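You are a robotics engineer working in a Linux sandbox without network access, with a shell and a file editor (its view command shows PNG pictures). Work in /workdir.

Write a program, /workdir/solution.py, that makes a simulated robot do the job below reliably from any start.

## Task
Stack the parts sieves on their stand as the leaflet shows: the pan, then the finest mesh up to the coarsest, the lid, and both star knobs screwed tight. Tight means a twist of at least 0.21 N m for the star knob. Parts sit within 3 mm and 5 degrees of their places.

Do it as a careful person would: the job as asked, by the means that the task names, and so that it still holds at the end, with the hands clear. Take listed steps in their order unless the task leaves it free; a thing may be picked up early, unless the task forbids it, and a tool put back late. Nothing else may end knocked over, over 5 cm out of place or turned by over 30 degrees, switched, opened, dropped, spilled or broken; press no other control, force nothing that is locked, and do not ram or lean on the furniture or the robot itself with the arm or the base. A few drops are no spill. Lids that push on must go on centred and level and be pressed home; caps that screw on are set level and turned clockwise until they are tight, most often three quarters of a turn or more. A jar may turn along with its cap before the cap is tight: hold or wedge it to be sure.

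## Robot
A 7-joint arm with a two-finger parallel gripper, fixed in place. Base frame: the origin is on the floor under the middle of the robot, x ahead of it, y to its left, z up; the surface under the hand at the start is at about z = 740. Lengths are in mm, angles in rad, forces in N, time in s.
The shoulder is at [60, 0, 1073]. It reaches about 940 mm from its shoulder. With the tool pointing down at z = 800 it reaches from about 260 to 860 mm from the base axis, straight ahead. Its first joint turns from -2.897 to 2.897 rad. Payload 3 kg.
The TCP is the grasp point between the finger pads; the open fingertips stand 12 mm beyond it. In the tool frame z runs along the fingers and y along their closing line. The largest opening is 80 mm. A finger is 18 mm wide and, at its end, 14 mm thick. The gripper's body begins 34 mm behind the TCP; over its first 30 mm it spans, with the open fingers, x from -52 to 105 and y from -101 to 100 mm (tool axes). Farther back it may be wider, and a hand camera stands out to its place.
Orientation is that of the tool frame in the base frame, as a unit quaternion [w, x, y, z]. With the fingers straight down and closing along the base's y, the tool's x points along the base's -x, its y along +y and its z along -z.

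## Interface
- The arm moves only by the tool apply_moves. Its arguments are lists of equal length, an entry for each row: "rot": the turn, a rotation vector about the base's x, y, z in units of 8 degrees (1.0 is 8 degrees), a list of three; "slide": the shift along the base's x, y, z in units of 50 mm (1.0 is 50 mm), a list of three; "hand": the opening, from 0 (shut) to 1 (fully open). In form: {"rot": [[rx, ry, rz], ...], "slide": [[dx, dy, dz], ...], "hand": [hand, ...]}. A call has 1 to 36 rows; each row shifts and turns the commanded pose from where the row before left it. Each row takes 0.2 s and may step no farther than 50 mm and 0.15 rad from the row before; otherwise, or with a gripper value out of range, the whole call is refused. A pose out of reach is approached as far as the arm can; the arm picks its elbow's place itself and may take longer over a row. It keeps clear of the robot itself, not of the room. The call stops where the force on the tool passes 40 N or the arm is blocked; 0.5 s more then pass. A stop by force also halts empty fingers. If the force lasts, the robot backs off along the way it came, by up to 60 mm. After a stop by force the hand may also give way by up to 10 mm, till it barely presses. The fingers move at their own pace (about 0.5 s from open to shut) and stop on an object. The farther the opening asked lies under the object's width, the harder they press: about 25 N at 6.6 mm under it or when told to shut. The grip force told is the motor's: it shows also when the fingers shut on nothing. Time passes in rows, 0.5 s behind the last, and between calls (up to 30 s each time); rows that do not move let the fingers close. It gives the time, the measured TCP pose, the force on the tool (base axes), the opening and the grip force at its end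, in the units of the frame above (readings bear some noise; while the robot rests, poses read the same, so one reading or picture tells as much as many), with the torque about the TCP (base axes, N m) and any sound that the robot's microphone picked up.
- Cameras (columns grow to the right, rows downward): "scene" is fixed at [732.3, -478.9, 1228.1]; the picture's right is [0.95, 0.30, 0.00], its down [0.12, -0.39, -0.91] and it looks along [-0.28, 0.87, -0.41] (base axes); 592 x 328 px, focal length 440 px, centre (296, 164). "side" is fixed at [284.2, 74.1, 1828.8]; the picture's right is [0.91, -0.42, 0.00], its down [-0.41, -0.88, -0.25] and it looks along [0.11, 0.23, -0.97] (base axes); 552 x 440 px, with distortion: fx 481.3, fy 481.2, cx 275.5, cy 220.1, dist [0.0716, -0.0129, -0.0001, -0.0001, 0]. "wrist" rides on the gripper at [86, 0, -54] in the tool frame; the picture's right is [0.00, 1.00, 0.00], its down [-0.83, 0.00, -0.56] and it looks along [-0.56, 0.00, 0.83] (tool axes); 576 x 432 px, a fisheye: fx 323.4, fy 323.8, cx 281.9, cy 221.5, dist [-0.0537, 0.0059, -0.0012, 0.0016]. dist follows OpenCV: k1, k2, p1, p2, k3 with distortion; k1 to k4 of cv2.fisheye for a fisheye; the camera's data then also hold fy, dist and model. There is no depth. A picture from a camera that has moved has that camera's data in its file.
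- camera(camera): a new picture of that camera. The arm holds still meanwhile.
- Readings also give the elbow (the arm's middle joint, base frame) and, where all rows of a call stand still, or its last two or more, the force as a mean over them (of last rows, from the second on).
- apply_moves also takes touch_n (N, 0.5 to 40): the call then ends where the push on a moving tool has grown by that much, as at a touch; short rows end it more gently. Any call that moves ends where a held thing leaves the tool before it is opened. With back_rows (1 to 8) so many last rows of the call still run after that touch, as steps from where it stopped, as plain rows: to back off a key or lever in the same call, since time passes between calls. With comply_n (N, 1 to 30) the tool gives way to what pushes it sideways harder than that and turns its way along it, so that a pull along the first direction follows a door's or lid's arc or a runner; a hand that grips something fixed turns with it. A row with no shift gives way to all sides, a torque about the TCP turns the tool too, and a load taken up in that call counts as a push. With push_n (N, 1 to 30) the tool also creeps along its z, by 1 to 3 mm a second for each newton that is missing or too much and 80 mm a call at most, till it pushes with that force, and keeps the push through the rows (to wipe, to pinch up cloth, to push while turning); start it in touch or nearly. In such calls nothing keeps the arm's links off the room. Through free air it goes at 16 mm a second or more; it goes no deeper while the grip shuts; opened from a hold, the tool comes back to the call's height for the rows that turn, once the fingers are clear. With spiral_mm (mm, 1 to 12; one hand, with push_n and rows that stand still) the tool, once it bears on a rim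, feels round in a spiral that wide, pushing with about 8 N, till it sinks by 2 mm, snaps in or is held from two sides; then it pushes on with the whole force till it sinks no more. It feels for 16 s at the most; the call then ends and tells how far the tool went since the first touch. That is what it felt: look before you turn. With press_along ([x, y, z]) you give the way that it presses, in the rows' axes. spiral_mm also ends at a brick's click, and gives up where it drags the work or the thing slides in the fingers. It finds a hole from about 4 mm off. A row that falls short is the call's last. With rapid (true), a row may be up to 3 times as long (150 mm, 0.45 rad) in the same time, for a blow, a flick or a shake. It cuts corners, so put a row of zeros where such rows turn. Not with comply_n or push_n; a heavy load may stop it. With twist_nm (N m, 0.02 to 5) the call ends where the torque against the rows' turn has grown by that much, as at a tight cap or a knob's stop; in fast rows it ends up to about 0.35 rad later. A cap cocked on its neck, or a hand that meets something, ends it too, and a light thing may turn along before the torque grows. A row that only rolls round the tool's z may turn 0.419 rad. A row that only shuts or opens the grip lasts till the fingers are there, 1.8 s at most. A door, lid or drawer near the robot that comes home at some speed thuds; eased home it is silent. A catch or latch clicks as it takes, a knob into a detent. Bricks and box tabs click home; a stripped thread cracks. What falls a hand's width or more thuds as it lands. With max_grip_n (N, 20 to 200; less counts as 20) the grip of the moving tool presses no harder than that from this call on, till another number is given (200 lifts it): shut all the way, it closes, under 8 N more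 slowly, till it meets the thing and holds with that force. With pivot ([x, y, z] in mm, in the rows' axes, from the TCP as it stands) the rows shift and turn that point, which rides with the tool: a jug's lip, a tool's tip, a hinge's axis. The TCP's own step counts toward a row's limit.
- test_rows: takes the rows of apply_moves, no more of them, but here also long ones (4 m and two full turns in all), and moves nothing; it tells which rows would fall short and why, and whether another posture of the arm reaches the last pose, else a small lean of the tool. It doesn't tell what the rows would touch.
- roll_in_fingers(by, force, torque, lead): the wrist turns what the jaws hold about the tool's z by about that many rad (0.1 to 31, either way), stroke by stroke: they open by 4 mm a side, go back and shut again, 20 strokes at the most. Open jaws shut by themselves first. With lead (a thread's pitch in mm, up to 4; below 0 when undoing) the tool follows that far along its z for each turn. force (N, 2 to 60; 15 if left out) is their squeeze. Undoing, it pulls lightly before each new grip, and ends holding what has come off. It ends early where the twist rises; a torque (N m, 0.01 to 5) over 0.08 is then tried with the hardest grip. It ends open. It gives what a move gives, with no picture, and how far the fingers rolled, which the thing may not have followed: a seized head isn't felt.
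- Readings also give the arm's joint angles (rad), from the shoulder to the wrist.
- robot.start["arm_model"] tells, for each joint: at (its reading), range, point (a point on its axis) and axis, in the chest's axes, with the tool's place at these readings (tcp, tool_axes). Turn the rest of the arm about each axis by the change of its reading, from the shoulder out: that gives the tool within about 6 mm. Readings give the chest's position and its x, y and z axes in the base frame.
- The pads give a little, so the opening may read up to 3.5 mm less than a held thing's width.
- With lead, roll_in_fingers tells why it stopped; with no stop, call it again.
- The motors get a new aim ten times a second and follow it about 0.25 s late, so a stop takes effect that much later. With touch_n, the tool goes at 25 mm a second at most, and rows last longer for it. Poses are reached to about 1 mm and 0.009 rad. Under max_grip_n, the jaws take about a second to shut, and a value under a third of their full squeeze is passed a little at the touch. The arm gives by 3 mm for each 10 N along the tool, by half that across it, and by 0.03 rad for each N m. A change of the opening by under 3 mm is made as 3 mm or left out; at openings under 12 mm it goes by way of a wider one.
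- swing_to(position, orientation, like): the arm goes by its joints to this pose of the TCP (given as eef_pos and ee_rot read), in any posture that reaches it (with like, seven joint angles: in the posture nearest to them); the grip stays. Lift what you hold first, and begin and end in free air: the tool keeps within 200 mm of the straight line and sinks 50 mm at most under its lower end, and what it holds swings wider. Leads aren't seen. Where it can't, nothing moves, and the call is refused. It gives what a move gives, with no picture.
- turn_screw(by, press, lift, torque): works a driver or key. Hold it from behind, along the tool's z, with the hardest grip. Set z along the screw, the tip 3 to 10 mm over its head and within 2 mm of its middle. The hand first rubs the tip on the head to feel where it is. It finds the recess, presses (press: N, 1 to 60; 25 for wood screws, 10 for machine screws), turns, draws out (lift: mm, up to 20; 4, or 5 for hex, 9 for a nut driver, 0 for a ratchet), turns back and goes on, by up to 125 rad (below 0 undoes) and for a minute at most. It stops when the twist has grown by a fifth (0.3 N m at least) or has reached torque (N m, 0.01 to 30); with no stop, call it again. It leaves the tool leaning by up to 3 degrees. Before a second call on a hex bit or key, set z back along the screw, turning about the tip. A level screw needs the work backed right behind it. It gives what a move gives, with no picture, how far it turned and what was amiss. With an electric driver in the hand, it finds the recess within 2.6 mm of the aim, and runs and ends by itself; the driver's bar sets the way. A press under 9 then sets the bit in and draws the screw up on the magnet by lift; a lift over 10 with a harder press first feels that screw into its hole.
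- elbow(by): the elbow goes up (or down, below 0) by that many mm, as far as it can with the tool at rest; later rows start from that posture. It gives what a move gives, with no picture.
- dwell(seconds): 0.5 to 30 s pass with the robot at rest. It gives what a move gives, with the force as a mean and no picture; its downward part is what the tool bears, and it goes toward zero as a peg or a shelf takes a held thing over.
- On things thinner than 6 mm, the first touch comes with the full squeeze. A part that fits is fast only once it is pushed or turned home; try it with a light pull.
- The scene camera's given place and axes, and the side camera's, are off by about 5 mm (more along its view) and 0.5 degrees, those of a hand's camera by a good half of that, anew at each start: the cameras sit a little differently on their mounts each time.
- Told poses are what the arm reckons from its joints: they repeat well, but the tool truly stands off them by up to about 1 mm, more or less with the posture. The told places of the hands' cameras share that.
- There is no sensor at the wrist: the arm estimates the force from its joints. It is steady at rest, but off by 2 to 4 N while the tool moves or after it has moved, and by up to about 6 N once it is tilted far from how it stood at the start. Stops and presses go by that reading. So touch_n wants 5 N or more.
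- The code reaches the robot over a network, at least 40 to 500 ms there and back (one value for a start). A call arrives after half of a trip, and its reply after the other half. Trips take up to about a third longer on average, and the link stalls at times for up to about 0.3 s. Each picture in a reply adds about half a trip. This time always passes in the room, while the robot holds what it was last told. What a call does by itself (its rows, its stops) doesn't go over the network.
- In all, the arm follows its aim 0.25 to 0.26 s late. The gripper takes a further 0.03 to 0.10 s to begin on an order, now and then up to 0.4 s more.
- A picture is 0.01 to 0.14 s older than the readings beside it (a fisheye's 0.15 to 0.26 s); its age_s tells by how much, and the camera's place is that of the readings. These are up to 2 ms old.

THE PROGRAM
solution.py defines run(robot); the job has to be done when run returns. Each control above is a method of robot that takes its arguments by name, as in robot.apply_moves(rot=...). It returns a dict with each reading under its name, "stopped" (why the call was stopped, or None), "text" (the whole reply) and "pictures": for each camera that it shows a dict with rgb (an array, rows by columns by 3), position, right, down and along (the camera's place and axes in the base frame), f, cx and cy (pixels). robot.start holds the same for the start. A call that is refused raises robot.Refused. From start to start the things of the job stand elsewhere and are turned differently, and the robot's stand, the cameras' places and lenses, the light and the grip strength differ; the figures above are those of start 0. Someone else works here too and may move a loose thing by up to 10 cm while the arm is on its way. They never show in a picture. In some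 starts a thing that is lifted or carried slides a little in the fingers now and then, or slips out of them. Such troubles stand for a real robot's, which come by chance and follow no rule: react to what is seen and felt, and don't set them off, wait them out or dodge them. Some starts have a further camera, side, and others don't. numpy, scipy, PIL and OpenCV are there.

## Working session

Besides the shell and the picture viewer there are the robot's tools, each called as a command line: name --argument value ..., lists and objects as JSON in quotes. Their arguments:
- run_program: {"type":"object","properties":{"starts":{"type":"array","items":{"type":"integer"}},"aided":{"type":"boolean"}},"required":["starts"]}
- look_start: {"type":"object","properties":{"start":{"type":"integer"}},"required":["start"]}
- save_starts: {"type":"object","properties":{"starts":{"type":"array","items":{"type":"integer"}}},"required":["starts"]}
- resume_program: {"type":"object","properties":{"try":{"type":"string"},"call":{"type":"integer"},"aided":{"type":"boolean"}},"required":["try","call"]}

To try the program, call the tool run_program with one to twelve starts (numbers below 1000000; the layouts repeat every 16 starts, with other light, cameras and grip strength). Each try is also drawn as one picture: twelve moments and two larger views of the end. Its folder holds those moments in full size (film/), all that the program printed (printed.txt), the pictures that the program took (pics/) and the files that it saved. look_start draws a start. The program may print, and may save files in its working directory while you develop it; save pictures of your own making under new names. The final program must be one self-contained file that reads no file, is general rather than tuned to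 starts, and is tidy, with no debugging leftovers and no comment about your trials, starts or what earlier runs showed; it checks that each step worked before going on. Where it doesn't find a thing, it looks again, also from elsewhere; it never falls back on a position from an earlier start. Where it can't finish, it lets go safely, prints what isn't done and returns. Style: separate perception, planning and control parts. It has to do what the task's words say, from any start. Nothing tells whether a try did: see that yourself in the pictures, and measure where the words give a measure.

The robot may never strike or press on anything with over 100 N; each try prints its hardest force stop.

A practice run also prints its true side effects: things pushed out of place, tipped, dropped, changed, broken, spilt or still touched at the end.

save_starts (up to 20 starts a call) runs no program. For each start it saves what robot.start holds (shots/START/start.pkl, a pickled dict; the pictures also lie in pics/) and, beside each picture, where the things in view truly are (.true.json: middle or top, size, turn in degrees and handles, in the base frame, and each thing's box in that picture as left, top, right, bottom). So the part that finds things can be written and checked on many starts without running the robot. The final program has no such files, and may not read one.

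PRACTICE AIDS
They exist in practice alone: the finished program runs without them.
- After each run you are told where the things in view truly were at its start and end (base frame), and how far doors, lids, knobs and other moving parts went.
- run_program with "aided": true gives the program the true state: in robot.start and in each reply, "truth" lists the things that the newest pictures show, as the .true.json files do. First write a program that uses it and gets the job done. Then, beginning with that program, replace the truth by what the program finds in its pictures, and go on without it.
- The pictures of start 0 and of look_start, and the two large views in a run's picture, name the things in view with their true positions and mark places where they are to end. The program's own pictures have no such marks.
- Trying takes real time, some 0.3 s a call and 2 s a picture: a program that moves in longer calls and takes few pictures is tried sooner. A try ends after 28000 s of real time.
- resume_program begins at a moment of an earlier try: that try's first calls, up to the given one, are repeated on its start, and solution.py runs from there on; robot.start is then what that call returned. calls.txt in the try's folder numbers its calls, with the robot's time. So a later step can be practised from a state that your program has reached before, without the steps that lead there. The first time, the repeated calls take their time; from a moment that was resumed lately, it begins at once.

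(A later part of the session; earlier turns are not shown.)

run_program --starts '[2,4,6,8,10,11,12,15,3,5,9,1]' --aided true

```text
start 2: the program ran to its end; ended at 612 s after 345 calls; force stops 0; side effects: none; picture: runs/029_start2/film.png
truly, at the start (base frame, mm): grey catch pan middle [586.0, 81.0, 759.0], turned 138.0 degrees; yellow fine sieve middle [152.0, 616.0, 759.0], turned 10.0 degrees; green medium sieve middle [755.0, 22.0, 759.0], turned -94.0 degrees; red coarse sieve middle [281.0, 436.0, 759.0], turned 30.0 degrees; blue sieve lid middle [407.0, 620.0, 761.0], turned -32.0 degrees; star knob middle [643.0, 177.0, 749.0], turned 30.0 degrees; star knob middle [419.0, 226.0, 749.0], turned -59.0 degrees
truly, at the end (base frame, mm): grey catch pan middle [506.0, 336.0, 773.0], turned -150.0 degrees; yellow fine sieve middle [505.0, 336.0, 805.0], turned 11.0 degrees; green medium sieve middle [505.0, 336.0, 837.0], turned 34.0 degrees; red coarse sieve middle [505.0, 336.0, 869.0], turned 47.0 degrees; blue sieve lid middle [505.0, 336.0, 903.0], turned -45.0 degrees; star knob middle [643.0, 177.0, 749.0], turned 30.0 degrees; star knob middle [493.0, 257.0, 761.0], turned -26.0 degrees; sieve stand middle [506.0, 336.0, 825.0], turned -45.0 degrees; leaflet middle [808.0, 444.0, 873.0], turned -64.0 degrees
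Setback: DROPPED.
Setback: DROPPED.
Setback: DROPPED.
Setback: DROPPED.
Setback: DROPPED.
Setback: DROPPED.
Setback: there is no room to take the first knob.
Setback: there is no room to take the first knob.
Setback: there is no room to take the first knob.
Setback: there is no room to take the first knob.
Not done: the first knob is not in its place; the second knob is not in its place.

start 4: the program ran to its end; ended at 741 s after 382 calls; force stops 1, the hardest at 40 N; side effects: sv medium on the floor; sv fine was dropped, not set down; sv medium was dropped, not set down; picture: runs/029_start4/film.png
truly, at the start (base frame, mm): grey catch pan middle [537.0, 157.0, 759.0], turned -75.0 degrees; yellow fine sieve middle [86.0, 590.0, 759.0], turned 161.0 degrees; green medium sieve middle [795.0, 147.0, 759.0], turned 139.0 degrees; red coarse sieve middle [216.0, 490.0, 759.0], turned -32.0 degrees; blue sieve lid middle [355.0, 710.0, 761.0], turned -108.0 degrees; star knob middle [698.0, 308.0, 749.0], turned 159.0 degrees; star knob middle [612.0, 296.0, 749.0], turned -96.0 degrees; sieve stand middle [470.0, 371.0, 825.0], turned -45.0 degrees; leaflet middle [678.0, 569.0, 873.0], turned -45.0 degrees
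truly, at the end (base frame, mm): grey catch pan middle [469.0, 368.0, 777.0], turned -32.0 degrees; yellow fine sieve middle [471.0, 372.0, 809.0], turned 166.0 degrees; green medium sieve middle [782.0, 271.0, 19.0], turned 25.0 degrees; red coarse sieve middle [214.0, 492.0, 759.0], turned -32.0 degrees; blue sieve lid middle [355.0, 710.0, 761.0], turned -108.0 degrees; star knob middle [698.0, 308.0, 749.0], turned 159.0 degrees; star knob middle [612.0, 296.0, 749.0], turned -96.0 degrees; sieve stand middle [470.0, 371.0, 825.0], turned -45.0 degrees
Setback: stopped in row 1: the force on the tool passed its limit at 40 N (the readings are from after the stop); the commanded pose is now the measured one.
Setback: DROPPED.
Setback: DROPPED.
Setback: the medium sieve was not found.
Setback: the medium sieve was not found.
Setback: the medium sieve was not found.
Setback: the medium sieve was not found.
Not done: the medium sieve is not in its place; the coarse sieve is not in its place; the lid is not in its place; the first knob is not in its place; the second knob is not in its place.

start 6: the program ran to its end; ended at 645 s after 360 calls; force stops 0; side effects: none; picture: runs/029_start6/film.png
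truly, at the start (base frame, mm): grey catch pan middle [664.0, 242.0, 759.0], turned -140.0 degrees; yellow fine sieve middle [128.0, 585.0, 759.0], turned 158.0 degrees; green medium sieve middle [869.0, 108.0, 759.0], turned -3.0 degrees; red coarse sieve middle [221.0, 429.0, 759.0], turned -21.0 degrees; blue sieve lid middle [417.0, 607.0, 761.0], turned -42.0 degrees; star knob middle [734.0, 333.0, 749.0], turned -51.0 degrees; star knob middle [555.0, 103.0, 749.0], turned -138.0 degrees; sieve stand middle [505.0, 336.0, 825.0], turned -45.0 degrees
truly, at the end (base frame, mm): grey catch pan middle [505.0, 336.0, 773.0], turned -123.0 degrees; yellow fine sieve middle [505.0, 336.0, 805.0], turned 141.0 degrees; green medium sieve middle [505.0, 336.0, 837.0], turned 98.0 degrees; red coarse sieve middle [505.0, 336.0, 869.0], turned -1.0 degrees; blue sieve lid middle [505.0, 337.0, 903.0], turned -45.0 degrees; star knob middle [451.0, 390.0, 917.0], turned -163.0 degrees; star knob middle [560.0, 282.0, 917.0], turned 122.0 degrees; sieve stand middle [505.0, 336.0, 825.0], turned -45.0 degrees; leaflet middle [719.0, 568.0, 873.0], turned -48.0 degrees
Setback: DROPPED.
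Setback: DROPPED.
Setback: DROPPED.
Setback: DROPPED.
Setback: DROPPED.
Setback: DROPPED.
Setback: DROPPED.
Done. The knobs took 0.00 and 0.00 N m.

start 8: the program ran to its end; ended at 542 s after 312 calls; force stops 0; side effects: sv lid was dropped, not set down; sv fine was dropped, not set down; sv coarse was dropped, not set down; sv medium was dropped, not set down; picture: runs/029_start8/film.png
truly, at the start (base frame, mm): grey catch pan middle [359.0, 232.0, 759.0], turned 15.0 degrees; yellow fine sieve middle [-106.0, 692.0, 759.0], turned 178.0 degrees; green medium sieve middle [577.0, 85.0, 759.0], turned 106.0 degrees; red coarse sieve middle [31.0, 569.0, 759.0], turned -57.0 degrees; blue sieve lid middle [130.0, 794.0, 761.0], turned 70.0 degrees; star knob middle [413.0, 441.0, 749.0], turned -147.0 degrees; star knob middle [491.0, 370.0, 749.0], turned 77.0 degrees; sieve stand middle [258.0, 442.0, 825.0], turned -45.0 degrees
truly, at the end (base frame, mm): grey catch pan middle [259.0, 443.0, 773.0], turned 136.0 degrees; yellow fine sieve middle [259.0, 442.0, 805.0], turned 138.0 degrees; green medium sieve middle [258.0, 442.0, 837.0], turned 176.0 degrees; red coarse sieve middle [257.0, 443.0, 869.0], turned -84.0 degrees; blue sieve lid middle [214.0, 640.0, 764.0], turned -99.0 degrees; star knob middle [413.0, 441.0, 749.0], turned -147.0 degrees; star knob middle [491.0, 370.0, 749.0], turned 77.0 degrees; leaflet middle [486.0, 614.0, 873.0], turned -49.0 degrees; sieve stand middle [258.0, 442.0, 825.0], turned -45.0 degrees; green cord spool middle [209.0, 1043.0, 785.0], turned -45.0 degrees
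Setback: DROPPED.
Setback: DROPPED.
Setback: DROPPED.
Setback: DROPPED.
Setback: DROPPED.
Setback: there is no room to take the lid.
Setback: there is no room to take the lid.
Setback: there is no room to take the lid.
Setback: there is no room to take the lid.
Not done: the lid is not in its place; the first knob is not in its place; the second knob is not in its place.

start 10: the program ran to its end; ended at 496 s after 293 calls; force stops 1, the hardest at 40 N; side effects: sv pan was dropped, not set down; sv fine was dropped, not set down; sv medium was dropped, not set down; picture: runs/029_start10/film.png
truly, at the start (base frame, mm): grey catch pan middle [551.0, 40.0, 759.0], turned 36.0 degrees; yellow fine sieve middle [119.0, 506.0, 759.0], turned 11.0 degrees; green medium sieve middle [775.0, 47.0, 759.0], turned -49.0 degrees; red coarse sieve middle [268.0, 340.0, 759.0], turned 27.0 degrees; blue sieve lid middle [424.0, 610.0, 761.0], turned -165.0 degrees; star knob middle [556.0, 304.0, 749.0], turned -39.0 degrees; star knob middle [642.0, -51.0, 749.0], turned 179.0 degrees; sieve stand middle [470.0, 230.0, 825.0], turned -45.0 degrees
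truly, at the end (base frame, mm): grey catch pan middle [470.0, 229.0, 773.0], turned -33.0 degrees; yellow fine sieve middle [470.0, 230.0, 805.0], turned 30.0 degrees; green medium sieve middle [677.0, 285.0, 759.0], turned -175.0 degrees; red coarse sieve middle [268.0, 339.0, 759.0], turned 27.0 degrees; blue sieve lid middle [424.0, 610.0, 761.0], turned -165.0 degrees; star knob middle [580.0, 299.0, 749.0], turned 5.0 degrees; star knob middle [642.0, -51.0, 749.0], turned 179.0 degrees; leaflet middle [739.0, 431.0, 873.0], turned -34.0 degrees; sieve stand middle [470.0, 230.0, 825.0], turned -45.0 degrees
Setback: DROPPED.
While letting go: stopped in row 16: the force on the tool passed its limit at 40 N (the readings are from after the stop); the commanded pose is now the measured one.
Setback: stopped in row 24: the held thing left the tool; the commanded pose is now the measured one.
Setback: DROPPED.
Setback: DROPPED.
Setback: the fingers met something on their way to the medium sieve.
Setback: the fingers met something on their way to the medium sieve.
Setback: the fingers met something on their way to the medium sieve.
Setback: the medium sieve is not where it was.
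Not done: the medium sieve is not in its place; the coarse sieve is not in its place; the lid is not in its place; the first knob is not in its place; the second knob is not in its place.

start 11: the program ran to its end; ended at 1837 s after 1256 calls; force stops 0; side effects: sv fine was dropped, not set down; sv medium was dropped, not set down; picture: runs/029_start11/film.png
truly, at the start (base frame, mm): grey catch pan middle [517.0, 240.0, 759.0], turned -38.0 degrees; yellow fine sieve middle [33.0, 660.0, 759.0], turned 132.0 degrees; green medium sieve middle [681.0, 133.0, 759.0], turned -178.0 degrees; red coarse sieve middle [196.0, 530.0, 759.0], turned 24.0 degrees; blue sieve lid middle [288.0, 668.0, 761.0], turned -52.0 degrees; star knob middle [665.0, 294.0, 749.0], turned -156.0 degrees; star knob middle [568.0, 423.0, 749.0], turned -148.0 degrees
truly, at the end (base frame, mm): 
e commanded pose is now the measured one.
Setback: DROPPED.
Setback: stopped in row 5: the held thing left the tool; the commanded pose is now the measured one.
Setback: DROPPED.
Setback: DROPPED.
Setback: stopped in row 4: the held thing left the tool; the commanded pose is now the measured one.
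Setback: DROPPED.
Setback: stopped in row 5: the held thing left the tool; the commanded pose is now the measured one.
Setback: DROPPED.
Setback: DROPPED.
Setback: there is no room to take the second knob.
Setback: the second knob is not in the fingers as it should be.
Setback: the second knob is not in the fingers as it should be.
Setback: the second knob is not in the fingers as it should be.
Setback: the second knob is not in the fingers as it should be.
Setback: stopped in row 3: the held thing left the tool; the commanded pose is now the measured one.
Setback: the second knob is not in the fingers as it should be.
Setback: the second knob is not in the fingers as it should be.
Setback: the second knob is not in the fingers as it should be.
Setback: the second knob is not in the fingers as it should be.
Setback: the second knob is not in the fingers as it should be.
Setback: the second knob is not in the fingers as it should be.
Setback: the second knob is not in the fingers as it should be.
Setback: the second knob is not in the fingers as it should be.
Setback: the second knob is not in the fingers as it should be.
Setback: the second knob is not in the fingers as it should be.
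Setback: the second knob is not in the fingers as it should be.
Setback: the second knob is not in the fingers as it should be.
Setback: the second knob is not in the fingers as it should be.
Setback: the second knob has to be taken another way.
Setback: the second knob is not in the fingers as it should be.
Setback: the second knob is not in the fingers as it should be.
Setback: the second knob is not in the fingers as it should be.
Setback: the second knob is not in the fingers as it should be.
Setback: the second knob is not in the fingers as it should be.
Setback: the second knob is not in the fingers as it should be.
Setback: the second knob is not in the fingers as it should be.
Setback: the second knob is not in the fingers as it should be.
Setback: stopped in row 3: the held thing left the tool; the commanded pose is now the measured one.
Setback: the second knob is not in the fingers as it should be.
Not done: the second knob is not in its place; the first knob is not tight.

start 12: the program ran to its end; ended at 726 s after 409 calls; force stops 0; side effects: none; picture: runs/029_start12/film.png
truly, at the start (base frame, mm): grey catch pan middle [653.0, -256.0, 759.0], turned 0.0 degrees; yellow fine sieve middle [600.0, 375.0, 759.0], turned 19.0 degrees; green medium sieve middle [549.0, -461.0, 759.0], turned -164.0 degrees; red coarse sieve middle [543.0, 105.0, 759.0], turned -176.0 degrees; blue sieve lid middle [743.0, 215.0, 761.0], turned -90.0 degrees; star knob middle [768.0, -246.0, 749.0], turned 127.0 degrees; star knob middle [657.0, -346.0, 749.0], turned 171.0 degrees; sieve stand middle [645.0, -70.0, 825.0], turned -90.0 degrees
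truly, at the end (base frame, mm): grey catch pan middle [644.0, -70.0, 773.0], turned 20.0 degrees; yellow fine sieve middle [645.0, -70.0, 805.0], turned 79.0 degrees; green medium sieve middle [644.0, -70.0, 837.0], turned -81.0 degrees; red coarse sieve middle [645.0, -70.0, 869.0], turned -164.0 degrees; blue sieve lid middle [644.0, -70.0, 903.0], turned -90.0 degrees; star knob middle [728.0, -258.0, 749.0], turned 143.0 degrees; star knob middle [645.0, -147.0, 917.0], turned 81.0 degrees; leaflet middle [941.0, -172.0, 873.0], turned -90.0 degrees; sieve stand middle [645.0, -70.0, 825.0], turned -90.0 degrees; orange webbing roll middle [1025.0, -520.0, 752.0], turned -90.0 degrees
Setback: DROPPED.
Setback: DROPPED.
Setback: DROPPED.
Setback: DROPPED.
Setback: DROPPED.
Setback: DROPPED.
Setback: DROPPED.
Setback: stopped in row 10: the arm was blocked (forearm on something outside); the commanded pose is now the measured one.
Setback: stopped in row 9: the arm was blocked (forearm on something outside); the commanded pose is now the measured one.
Setback: stopped in row 10: the arm was blocked (forearm on something outside); the commanded pose is now the measured one.
Setback: stopped in row 10: the arm was blocked (forearm on something outside); the commanded pose is now the measured one.
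Not done: the second knob is not in its place; the first knob is not tight.

start 15: the program ran to its end; ended at 670 s after 351 calls; force stops 1, the hardest at 40 N; side effects: sv medium on the floor; sv pan was dropped, not set down; picture: runs/029_start15/film.png
truly, at the start (base frame, mm): grey catch pan middle [590.0, 321.0, 759.0], turned 87.0 degrees; yellow fine sieve middle [54.0, 758.0, 759.0], turned 40.0 degrees; green medium sieve middle [672.0, 112.0, 759.0], turned 68.0 degrees; red coarse sieve middle [165.0, 544.0, 759.0], turned -30.0 degrees; blue sieve lid middle [310.0, 670.0, 761.0], turned -158.0 degrees; star knob middle [698.0, 367.0, 749.0], turned 137.0 degrees; star knob middle [825.0, 207.0, 749.0], turned 12.0 degrees
truly, at the end (base frame, mm): grey catch pan middle [434.0, 477.0, 773.0], turned 166.0 degrees; yellow fine sieve middle [435.0, 477.0, 805.0], turned 25.0 degrees; green medium sieve middle [-75.0, 416.0, 19.0], turned -70.0 degrees; red coarse sieve middle [165.0, 544.0, 759.0], turned -30.0 degrees; blue sieve lid middle [308.0, 673.0, 761.0], turned -175.0 degrees; star knob middle [698.0, 367.0, 749.0], turned 137.0 degrees; star knob middle [825.0, 207.0, 749.0], turned 12.0 degrees; sieve stand middle [435.0, 477.0, 825.0], turned -45.0 degrees
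Setback: DROPPED.
While letting go: stopped in row 16: the force on the tool passed its limit at 40 N (the readings are from after the stop); the commanded pose is now the measured one.
Setback: DROPPED.
Setback: DROPPED.
Setback: the medium sieve was not found.
Setback: the medium sieve was not found.
Setback: the medium sieve was not found.
Setback: the medium sieve was not found.
Not done: the medium sieve is not in its place; the coarse sieve is not in its place; the lid is not in its place; the first knob is not in its place; the second knob is not in its place.

start 3: the program ran to its end; ended at 948 s after 601 calls; force stops 0; side effects: none; picture: runs/029_start3/film.png
truly, at the start (base frame, mm): grey catch pan middle [557.0, -117.0, 759.0], turned -97.0 degrees; yellow fine sieve middle [553.0, 517.0, 759.0], turned 10.0 degrees; green medium sieve middle [576.0, -346.0, 759.0], turned -126.0 degrees; red coarse sieve middle [560.0, 304.0, 759.0], turned 4.0 degrees; blue sieve lid middle [709.0, 294.0, 761.0], turned -88.0 degrees; star knob middle [756.0, -143.0, 749.0], turned -73.0 degrees; star knob middle [793.0, 104.0, 749.0], turned -61.0 degrees; sieve stand middle [645.0, 80.0, 825.0], turned -90.0 degrees
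truly, at the end (base frame, mm): grey catch pan middle [645.0, 80.0, 773.0], turned -48.0 degrees; yellow fine sieve middle [646.0, 80.0, 805.0], turned -1.0 degrees; green medium sieve middle [646.0, 81.0, 837.0], turned -65.0 degrees; red coarse sieve middle [646.0, 81.0, 869.0], turned 2.0 degrees; blue sieve lid middle [646.0, 81.0, 903.0], turned -90.0 degrees; star knob middle [645.0, 157.0, 917.0], turned 163.0 degrees; star knob middle [645.0, 3.0, 917.0], turned -150.0 degrees; sieve stand middle [645.0, 80.0, 825.0], turned -90.0 degrees; leaflet middle [945.0, 43.0, 873.0], turned -94.0 degrees
Setback: DROPPED.
Setback: DROPPED.
Setback: DROPPED.
Setback: DROPPED.
Setback: DROPPED.
Setback: DROPPED.
Setback: the first knob is not in the fingers as it should be.
Setback: the first knob has to be taken another way.
Setback: the first knob has to be taken another way.
Setback: the first knob is not in the fingers as it should be.
Setback: the first knob is not in the fingers as it should be.
Setback: the first knob is not in the fingers as it should be.
Setback: the first knob has to be taken another way.
Setback: the first knob has to be taken another way.
Setback: DROPPED.
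Done. The knobs took 0.00 and 0.00 N m.

start 5: the program ran to its end; ended at 582 s after 375 calls; force stops 0; side effects: none; picture: runs/029_start5/film.png
truly, at the start (base frame, mm): grey catch pan middle [866.0, 70.0, 759.0], turned 79.0 degrees; yellow fine sieve middle [163.0, 545.0, 759.0], turned -53.0 degrees; green medium sieve middle [705.0, -40.0, 759.0], turned 106.0 degrees; red coarse sieve middle [366.0, 262.0, 759.0], turned -50.0 degrees; blue sieve lid middle [411.0, 583.0, 761.0], turned -45.0 degrees; star knob middle [679.0, 178.0, 749.0], turned 8.0 degrees; star knob middle [532.0, 124.0, 749.0], turned 169.0 degrees
truly, at the end (base frame, mm): grey catch pan middle [505.0, 336.0, 773.0], turned -155.0 degrees; yellow fine sieve middle [506.0, 336.0, 805.0], turned -57.0 degrees; green medium sieve middle [506.0, 335.0, 837.0], turned -119.0 degrees; red coarse sieve middle [506.0, 336.0, 869.0], turned 22.0 degrees; blue sieve lid middle [506.0, 335.0, 903.0], turned -46.0 degrees; star knob middle [452.0, 390.0, 917.0], turned -45.0 degrees; star knob middle [560.0, 281.0, 917.0], turned 54.0 degrees; sieve stand middle [506.0, 336.0, 825.0], turned -45.0 degrees; leaflet middle [769.0, 424.0, 873.0], turned -44.0 degrees
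Setback: DROPPED.
Setback: DROPPED.
Setback: DROPPED.
Setback: DROPPED.
Setback: DROPPED.
Setback: DROPPED.
Setback: DROPPED.
Done. The knobs took 0.00 and 0.00 N m.

start 9: the program ran to its end; ended at 355 s after 256 calls; force stops 0; side effects: none; picture: runs/029_start9/film.png
truly, at the start (base frame, mm): grey catch pan middle [625.0, 210.0, 759.0], turned -52.0 degrees; yellow fine sieve middle [201.0, 660.0, 759.0], turned 156.0 degrees; green medium sieve middle [779.0, 128.0, 759.0], turned -65.0 degrees; red coarse sieve middle [347.0, 510.0, 759.0], turned 40.0 degrees; blue sieve lid middle [396.0, 816.0, 761.0], turned 148.0 degrees; star knob middle [741.0, 407.0, 749.0], turned 155.0 degrees; star knob middle [494.0, 276.0, 749.0], turned 145.0 degrees; sieve stand middle [541.0, 442.0, 825.0], turned -45.0 degrees
truly, at the end (base frame, mm): grey catch pan middle [540.0, 441.0, 773.0], turned -1.0 degrees; yellow fine sieve middle [540.0, 441.0, 805.0], turned 160.0 degrees; green medium sieve middle [541.0, 441.0, 837.0], turned 32.0 degrees; red coarse sieve middle [450.0, 266.0, 759.0], turned -6.0 degrees; blue sieve lid middle [396.0, 816.0, 761.0], turned 148.0 degrees; star knob middle [741.0, 407.0, 749.0], turned 155.0 degrees; star knob middle [527.0, 260.0, 749.0], turned 51.0 degrees; sieve stand middle [541.0, 442.0, 825.0], turned -45.0 degrees
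Setback: DROPPED.
Setback: DROPPED.
Setback: DROPPED.
Setback: DROPPED.
Setback: the coarse sieve is not where it was.
Setback: the coarse sieve is not where it was.
Setback: the coarse sieve is not where it was.
Setback: the coarse sieve is not where it was.
Not done: the coarse sieve is not in its place; the lid is not in its place; the first knob is not in its place; the second knob is not in its place.

start 1: the program ran to its end; ended at 564 s after 342 calls; force stops 0; side effects: sv coarse was dropped, not set down; sv pan was dropped, not set down; picture: runs/029_start1/film.png
truly, at the start (base frame, mm): grey catch pan middle [699.0, 252.0, 759.0], turned 146.0 degrees; yellow fine sieve middle [81.0, 692.0, 759.0], turned -40.0 degrees; green medium sieve middle [584.0, 139.0, 759.0], turned -167.0 degrees; red coarse sieve middle [236.0, 489.0, 759.0], turned 28.0 degrees; blue sieve lid middle [331.0, 660.0, 761.0], turned -43.0 degrees; star knob middle [616.0, 373.0, 749.0], turned -15.0 degrees; star knob middle [547.0, 443.0, 749.0], turned 165.0 degrees; sieve stand middle [435.0, 407.0, 825.0], turned -45.0 degrees
truly, at the end (base frame, mm): grey catch pan middle [435.0, 406.0, 773.0], turned -157.0 degrees; yellow fine sieve middle [435.0, 407.0, 805.0], turned -16.0 degrees; green medium sieve middle [434.0, 407.0, 837.0], turned -94.0 degrees; red coarse sieve middle [434.0, 407.0, 869.0], turned 33.0 degrees; blue sieve lid middle [435.0, 407.0, 903.0], turned -45.0 degrees; star knob middle [616.0, 373.0, 749.0], turned -15.0 degrees; star knob middle [519.0, 383.0, 761.0], turned 71.0 degrees; sieve stand middle [435.0, 407.0, 825.0], turned -45.0 degrees; leaflet middle [719.0, 534.0, 873.0], turned -52.0 degrees
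Setback: DROPPED.
Setback: DROPPED.
Setback: DROPPED.
Setback: DROPPED.
Setback: DROPPED.
Setback: DROPPED.
Setback: there is no room to take the first knob.
Setback: there is no room to take the first knob.
Setback: there is no room to take the first knob.
Setback: there is no room to take the first knob.
Not done: the first knob is not in its place; the second knob is not in its place.
```

```bash
cd /workdir; ls; wc -l src/*; ls runs | tail -30; cat dev/mk; cat dev/wrap.py; cat dev/drop.py
```

```text
dev
pics
runs
shots
solution.py
src
start0
tmp
  240 src/a_geometry.py
  385 src/b_perception.py
  280 src/c_planning.py
   98 src/d_control.py
  390 src/e_job.py
 1393 total
024_start5
024_start6
024_start7
024_start8
025_start10
026_start1
026_start10
026_start2
026_start8
027_start0
027_start1
027_start13
027_start14
027_start3
027_start5
027_start7
027_start9
028_start5
029_start1
029_start10
029_start11
029_start12
029_start15
029_start2
029_start3
029_start4
029_start5
029_start6
029_start8
029_start9
cd /workdir; cat src/[a-z]_*.py $1 dev/wrap.py > solution.py


import time as _time, pickle as _pickle, builtins as _b
_out = open('trace.txt', 'w')
_t0 = _time.time()
def trace(*a): _b.print('%4.0f' % (_time.time() - _t0), *a, file=_out, flush=True)
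def print(*a): _b.print(*a); trace(*a)
np.set_printoptions(suppress=True, precision=2, linewidth=200)
def note(*a):
    trace('   ', *[('%.2f/%d' % x[1:] + (' p %s yaw %.1f tilt %s' % (x.pose[:3, 3], np.degrees(heading(x.pose[:3, 0])), np.degrees(x.pose[:2, 2])) if x.pose is not None else '')) if isinstance(x, Fit) else x for x in a])
class _Spy:
    def __init__(s, robot):
        s._r = robot; s.start = robot.start; s.Refused = robot.Refused; s.log = [('start', {}, robot.start)]
    def __getattr__(s, name):
        def call(**kw):
            r = getattr(s._r, name)(**kw); s.log.append((name, kw, r))
            n = len(s.log) - 1
            if name == 'camera': trace('#%d pic %d' % (n, sum(x[0] == 'camera' for x in s.log) - 1), *[(t['name'][:9], t['centre'][:2], t['foot_top_z'][0], t['yaw'], t['tilt']) for t in r.get('truth', []) if norm(np.subtract(t['centre'], r['pictures']['wrist']['position'])) < 190])
            elif name == 'test_rows': trace('#%d test %s' % (n, r['text'][:160].replace('\n', ' '))) if 'would fall short' in r else 0
            else: trace('#%d %s %s %s -> t %.1f %s F %s M %s gap %.1f/%.0f %s' % (n, name[:5], len(kw.get('rot', [])), {k: v for k, v in kw.items() if k not in ('rot', 'slide', 'hand')} or '', r['clock'], r['eef_pos'], r['ft_force'], r['moment'], r['finger_gap'], r['grasp_force'], (r['stopped'] or '')[:70]), [x[:150] for x in r['text'].split('\n') if x.split(':')[0] in ('fingers rolled', 'strokes') or 'sound' in x or 'heard' in x or 'reach' in x or 'spiral' in x] or '')
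            return r
        return call
_run = run
def run(robot):
    spy = _Spy(robot)
    try: _run(spy)
    finally: _pickle.dump(spy.log, open('log.pkl', 'wb'))
_recover, _states = Job.recover, {}
def _saving_recover(self):
    _recover(self); w = self.world; n = len(getattr(self.arm.robot, 'log', [])) - 1
    _states[n] = _pickle.dumps(dict(poses=w.poses, stacked=w.stacked, table=w.table and tuple(w.table), first_places=w.first_places, mount=self.arm.mount, at_work=self.at_work, opening=self.arm.opening))
    _pickle.dump(_states, open('states.pkl', 'wb')); trace('STATE at call', n)
Job.recover = _saving_recover


SEED, DROP_NAMES, DROP_SHARE = 2, PARTS, 1.0
_carry, _follow = Job.carry, Arm.follow
def _dropping_carry(self):
    if not hasattr(self, 'dropped'):
        self.dropped = set(); self.rng = np.random.default_rng([SEED, int(abs(self.world.poses['stand'][0, 3]))])
    if self.held in DROP_NAMES and self.held not in self.dropped:
        self.dropped.add(self.held)
        if self.rng.random() < DROP_SHARE: self.arm.drop_at = self.rng.random()
    try: _carry(self)
    finally: self.arm.drop_at = None
def _dropping_follow(self, poses, **feel):
    at, self.drop_at = getattr(self, 'drop_at', None), None
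    if at is None: return _follow(self, poses, **feel)
    k = min(int(at * len(poses)), 33); part = poses[:k + 2]; rows = self.rows(part)
    rows['hand'] = [0.0] * k + [(self.gap + 12) / WIDEST] * (len(part) - k)
    reply = self.robot.apply_moves(**rows); self.aim = part[-1]; self.take_reading(reply)
    self.set_fingers(0); trace('DROP at row %d of %d' % (k, len(poses)))
    raise Setback('DROPPED')
Job.carry, Arm.follow = _dropping_carry, _dropping_follow
def _no_screwing(self): self.twists = {name: 0 for name in KNOBS}
Job.screw_home = _no_screwing
```

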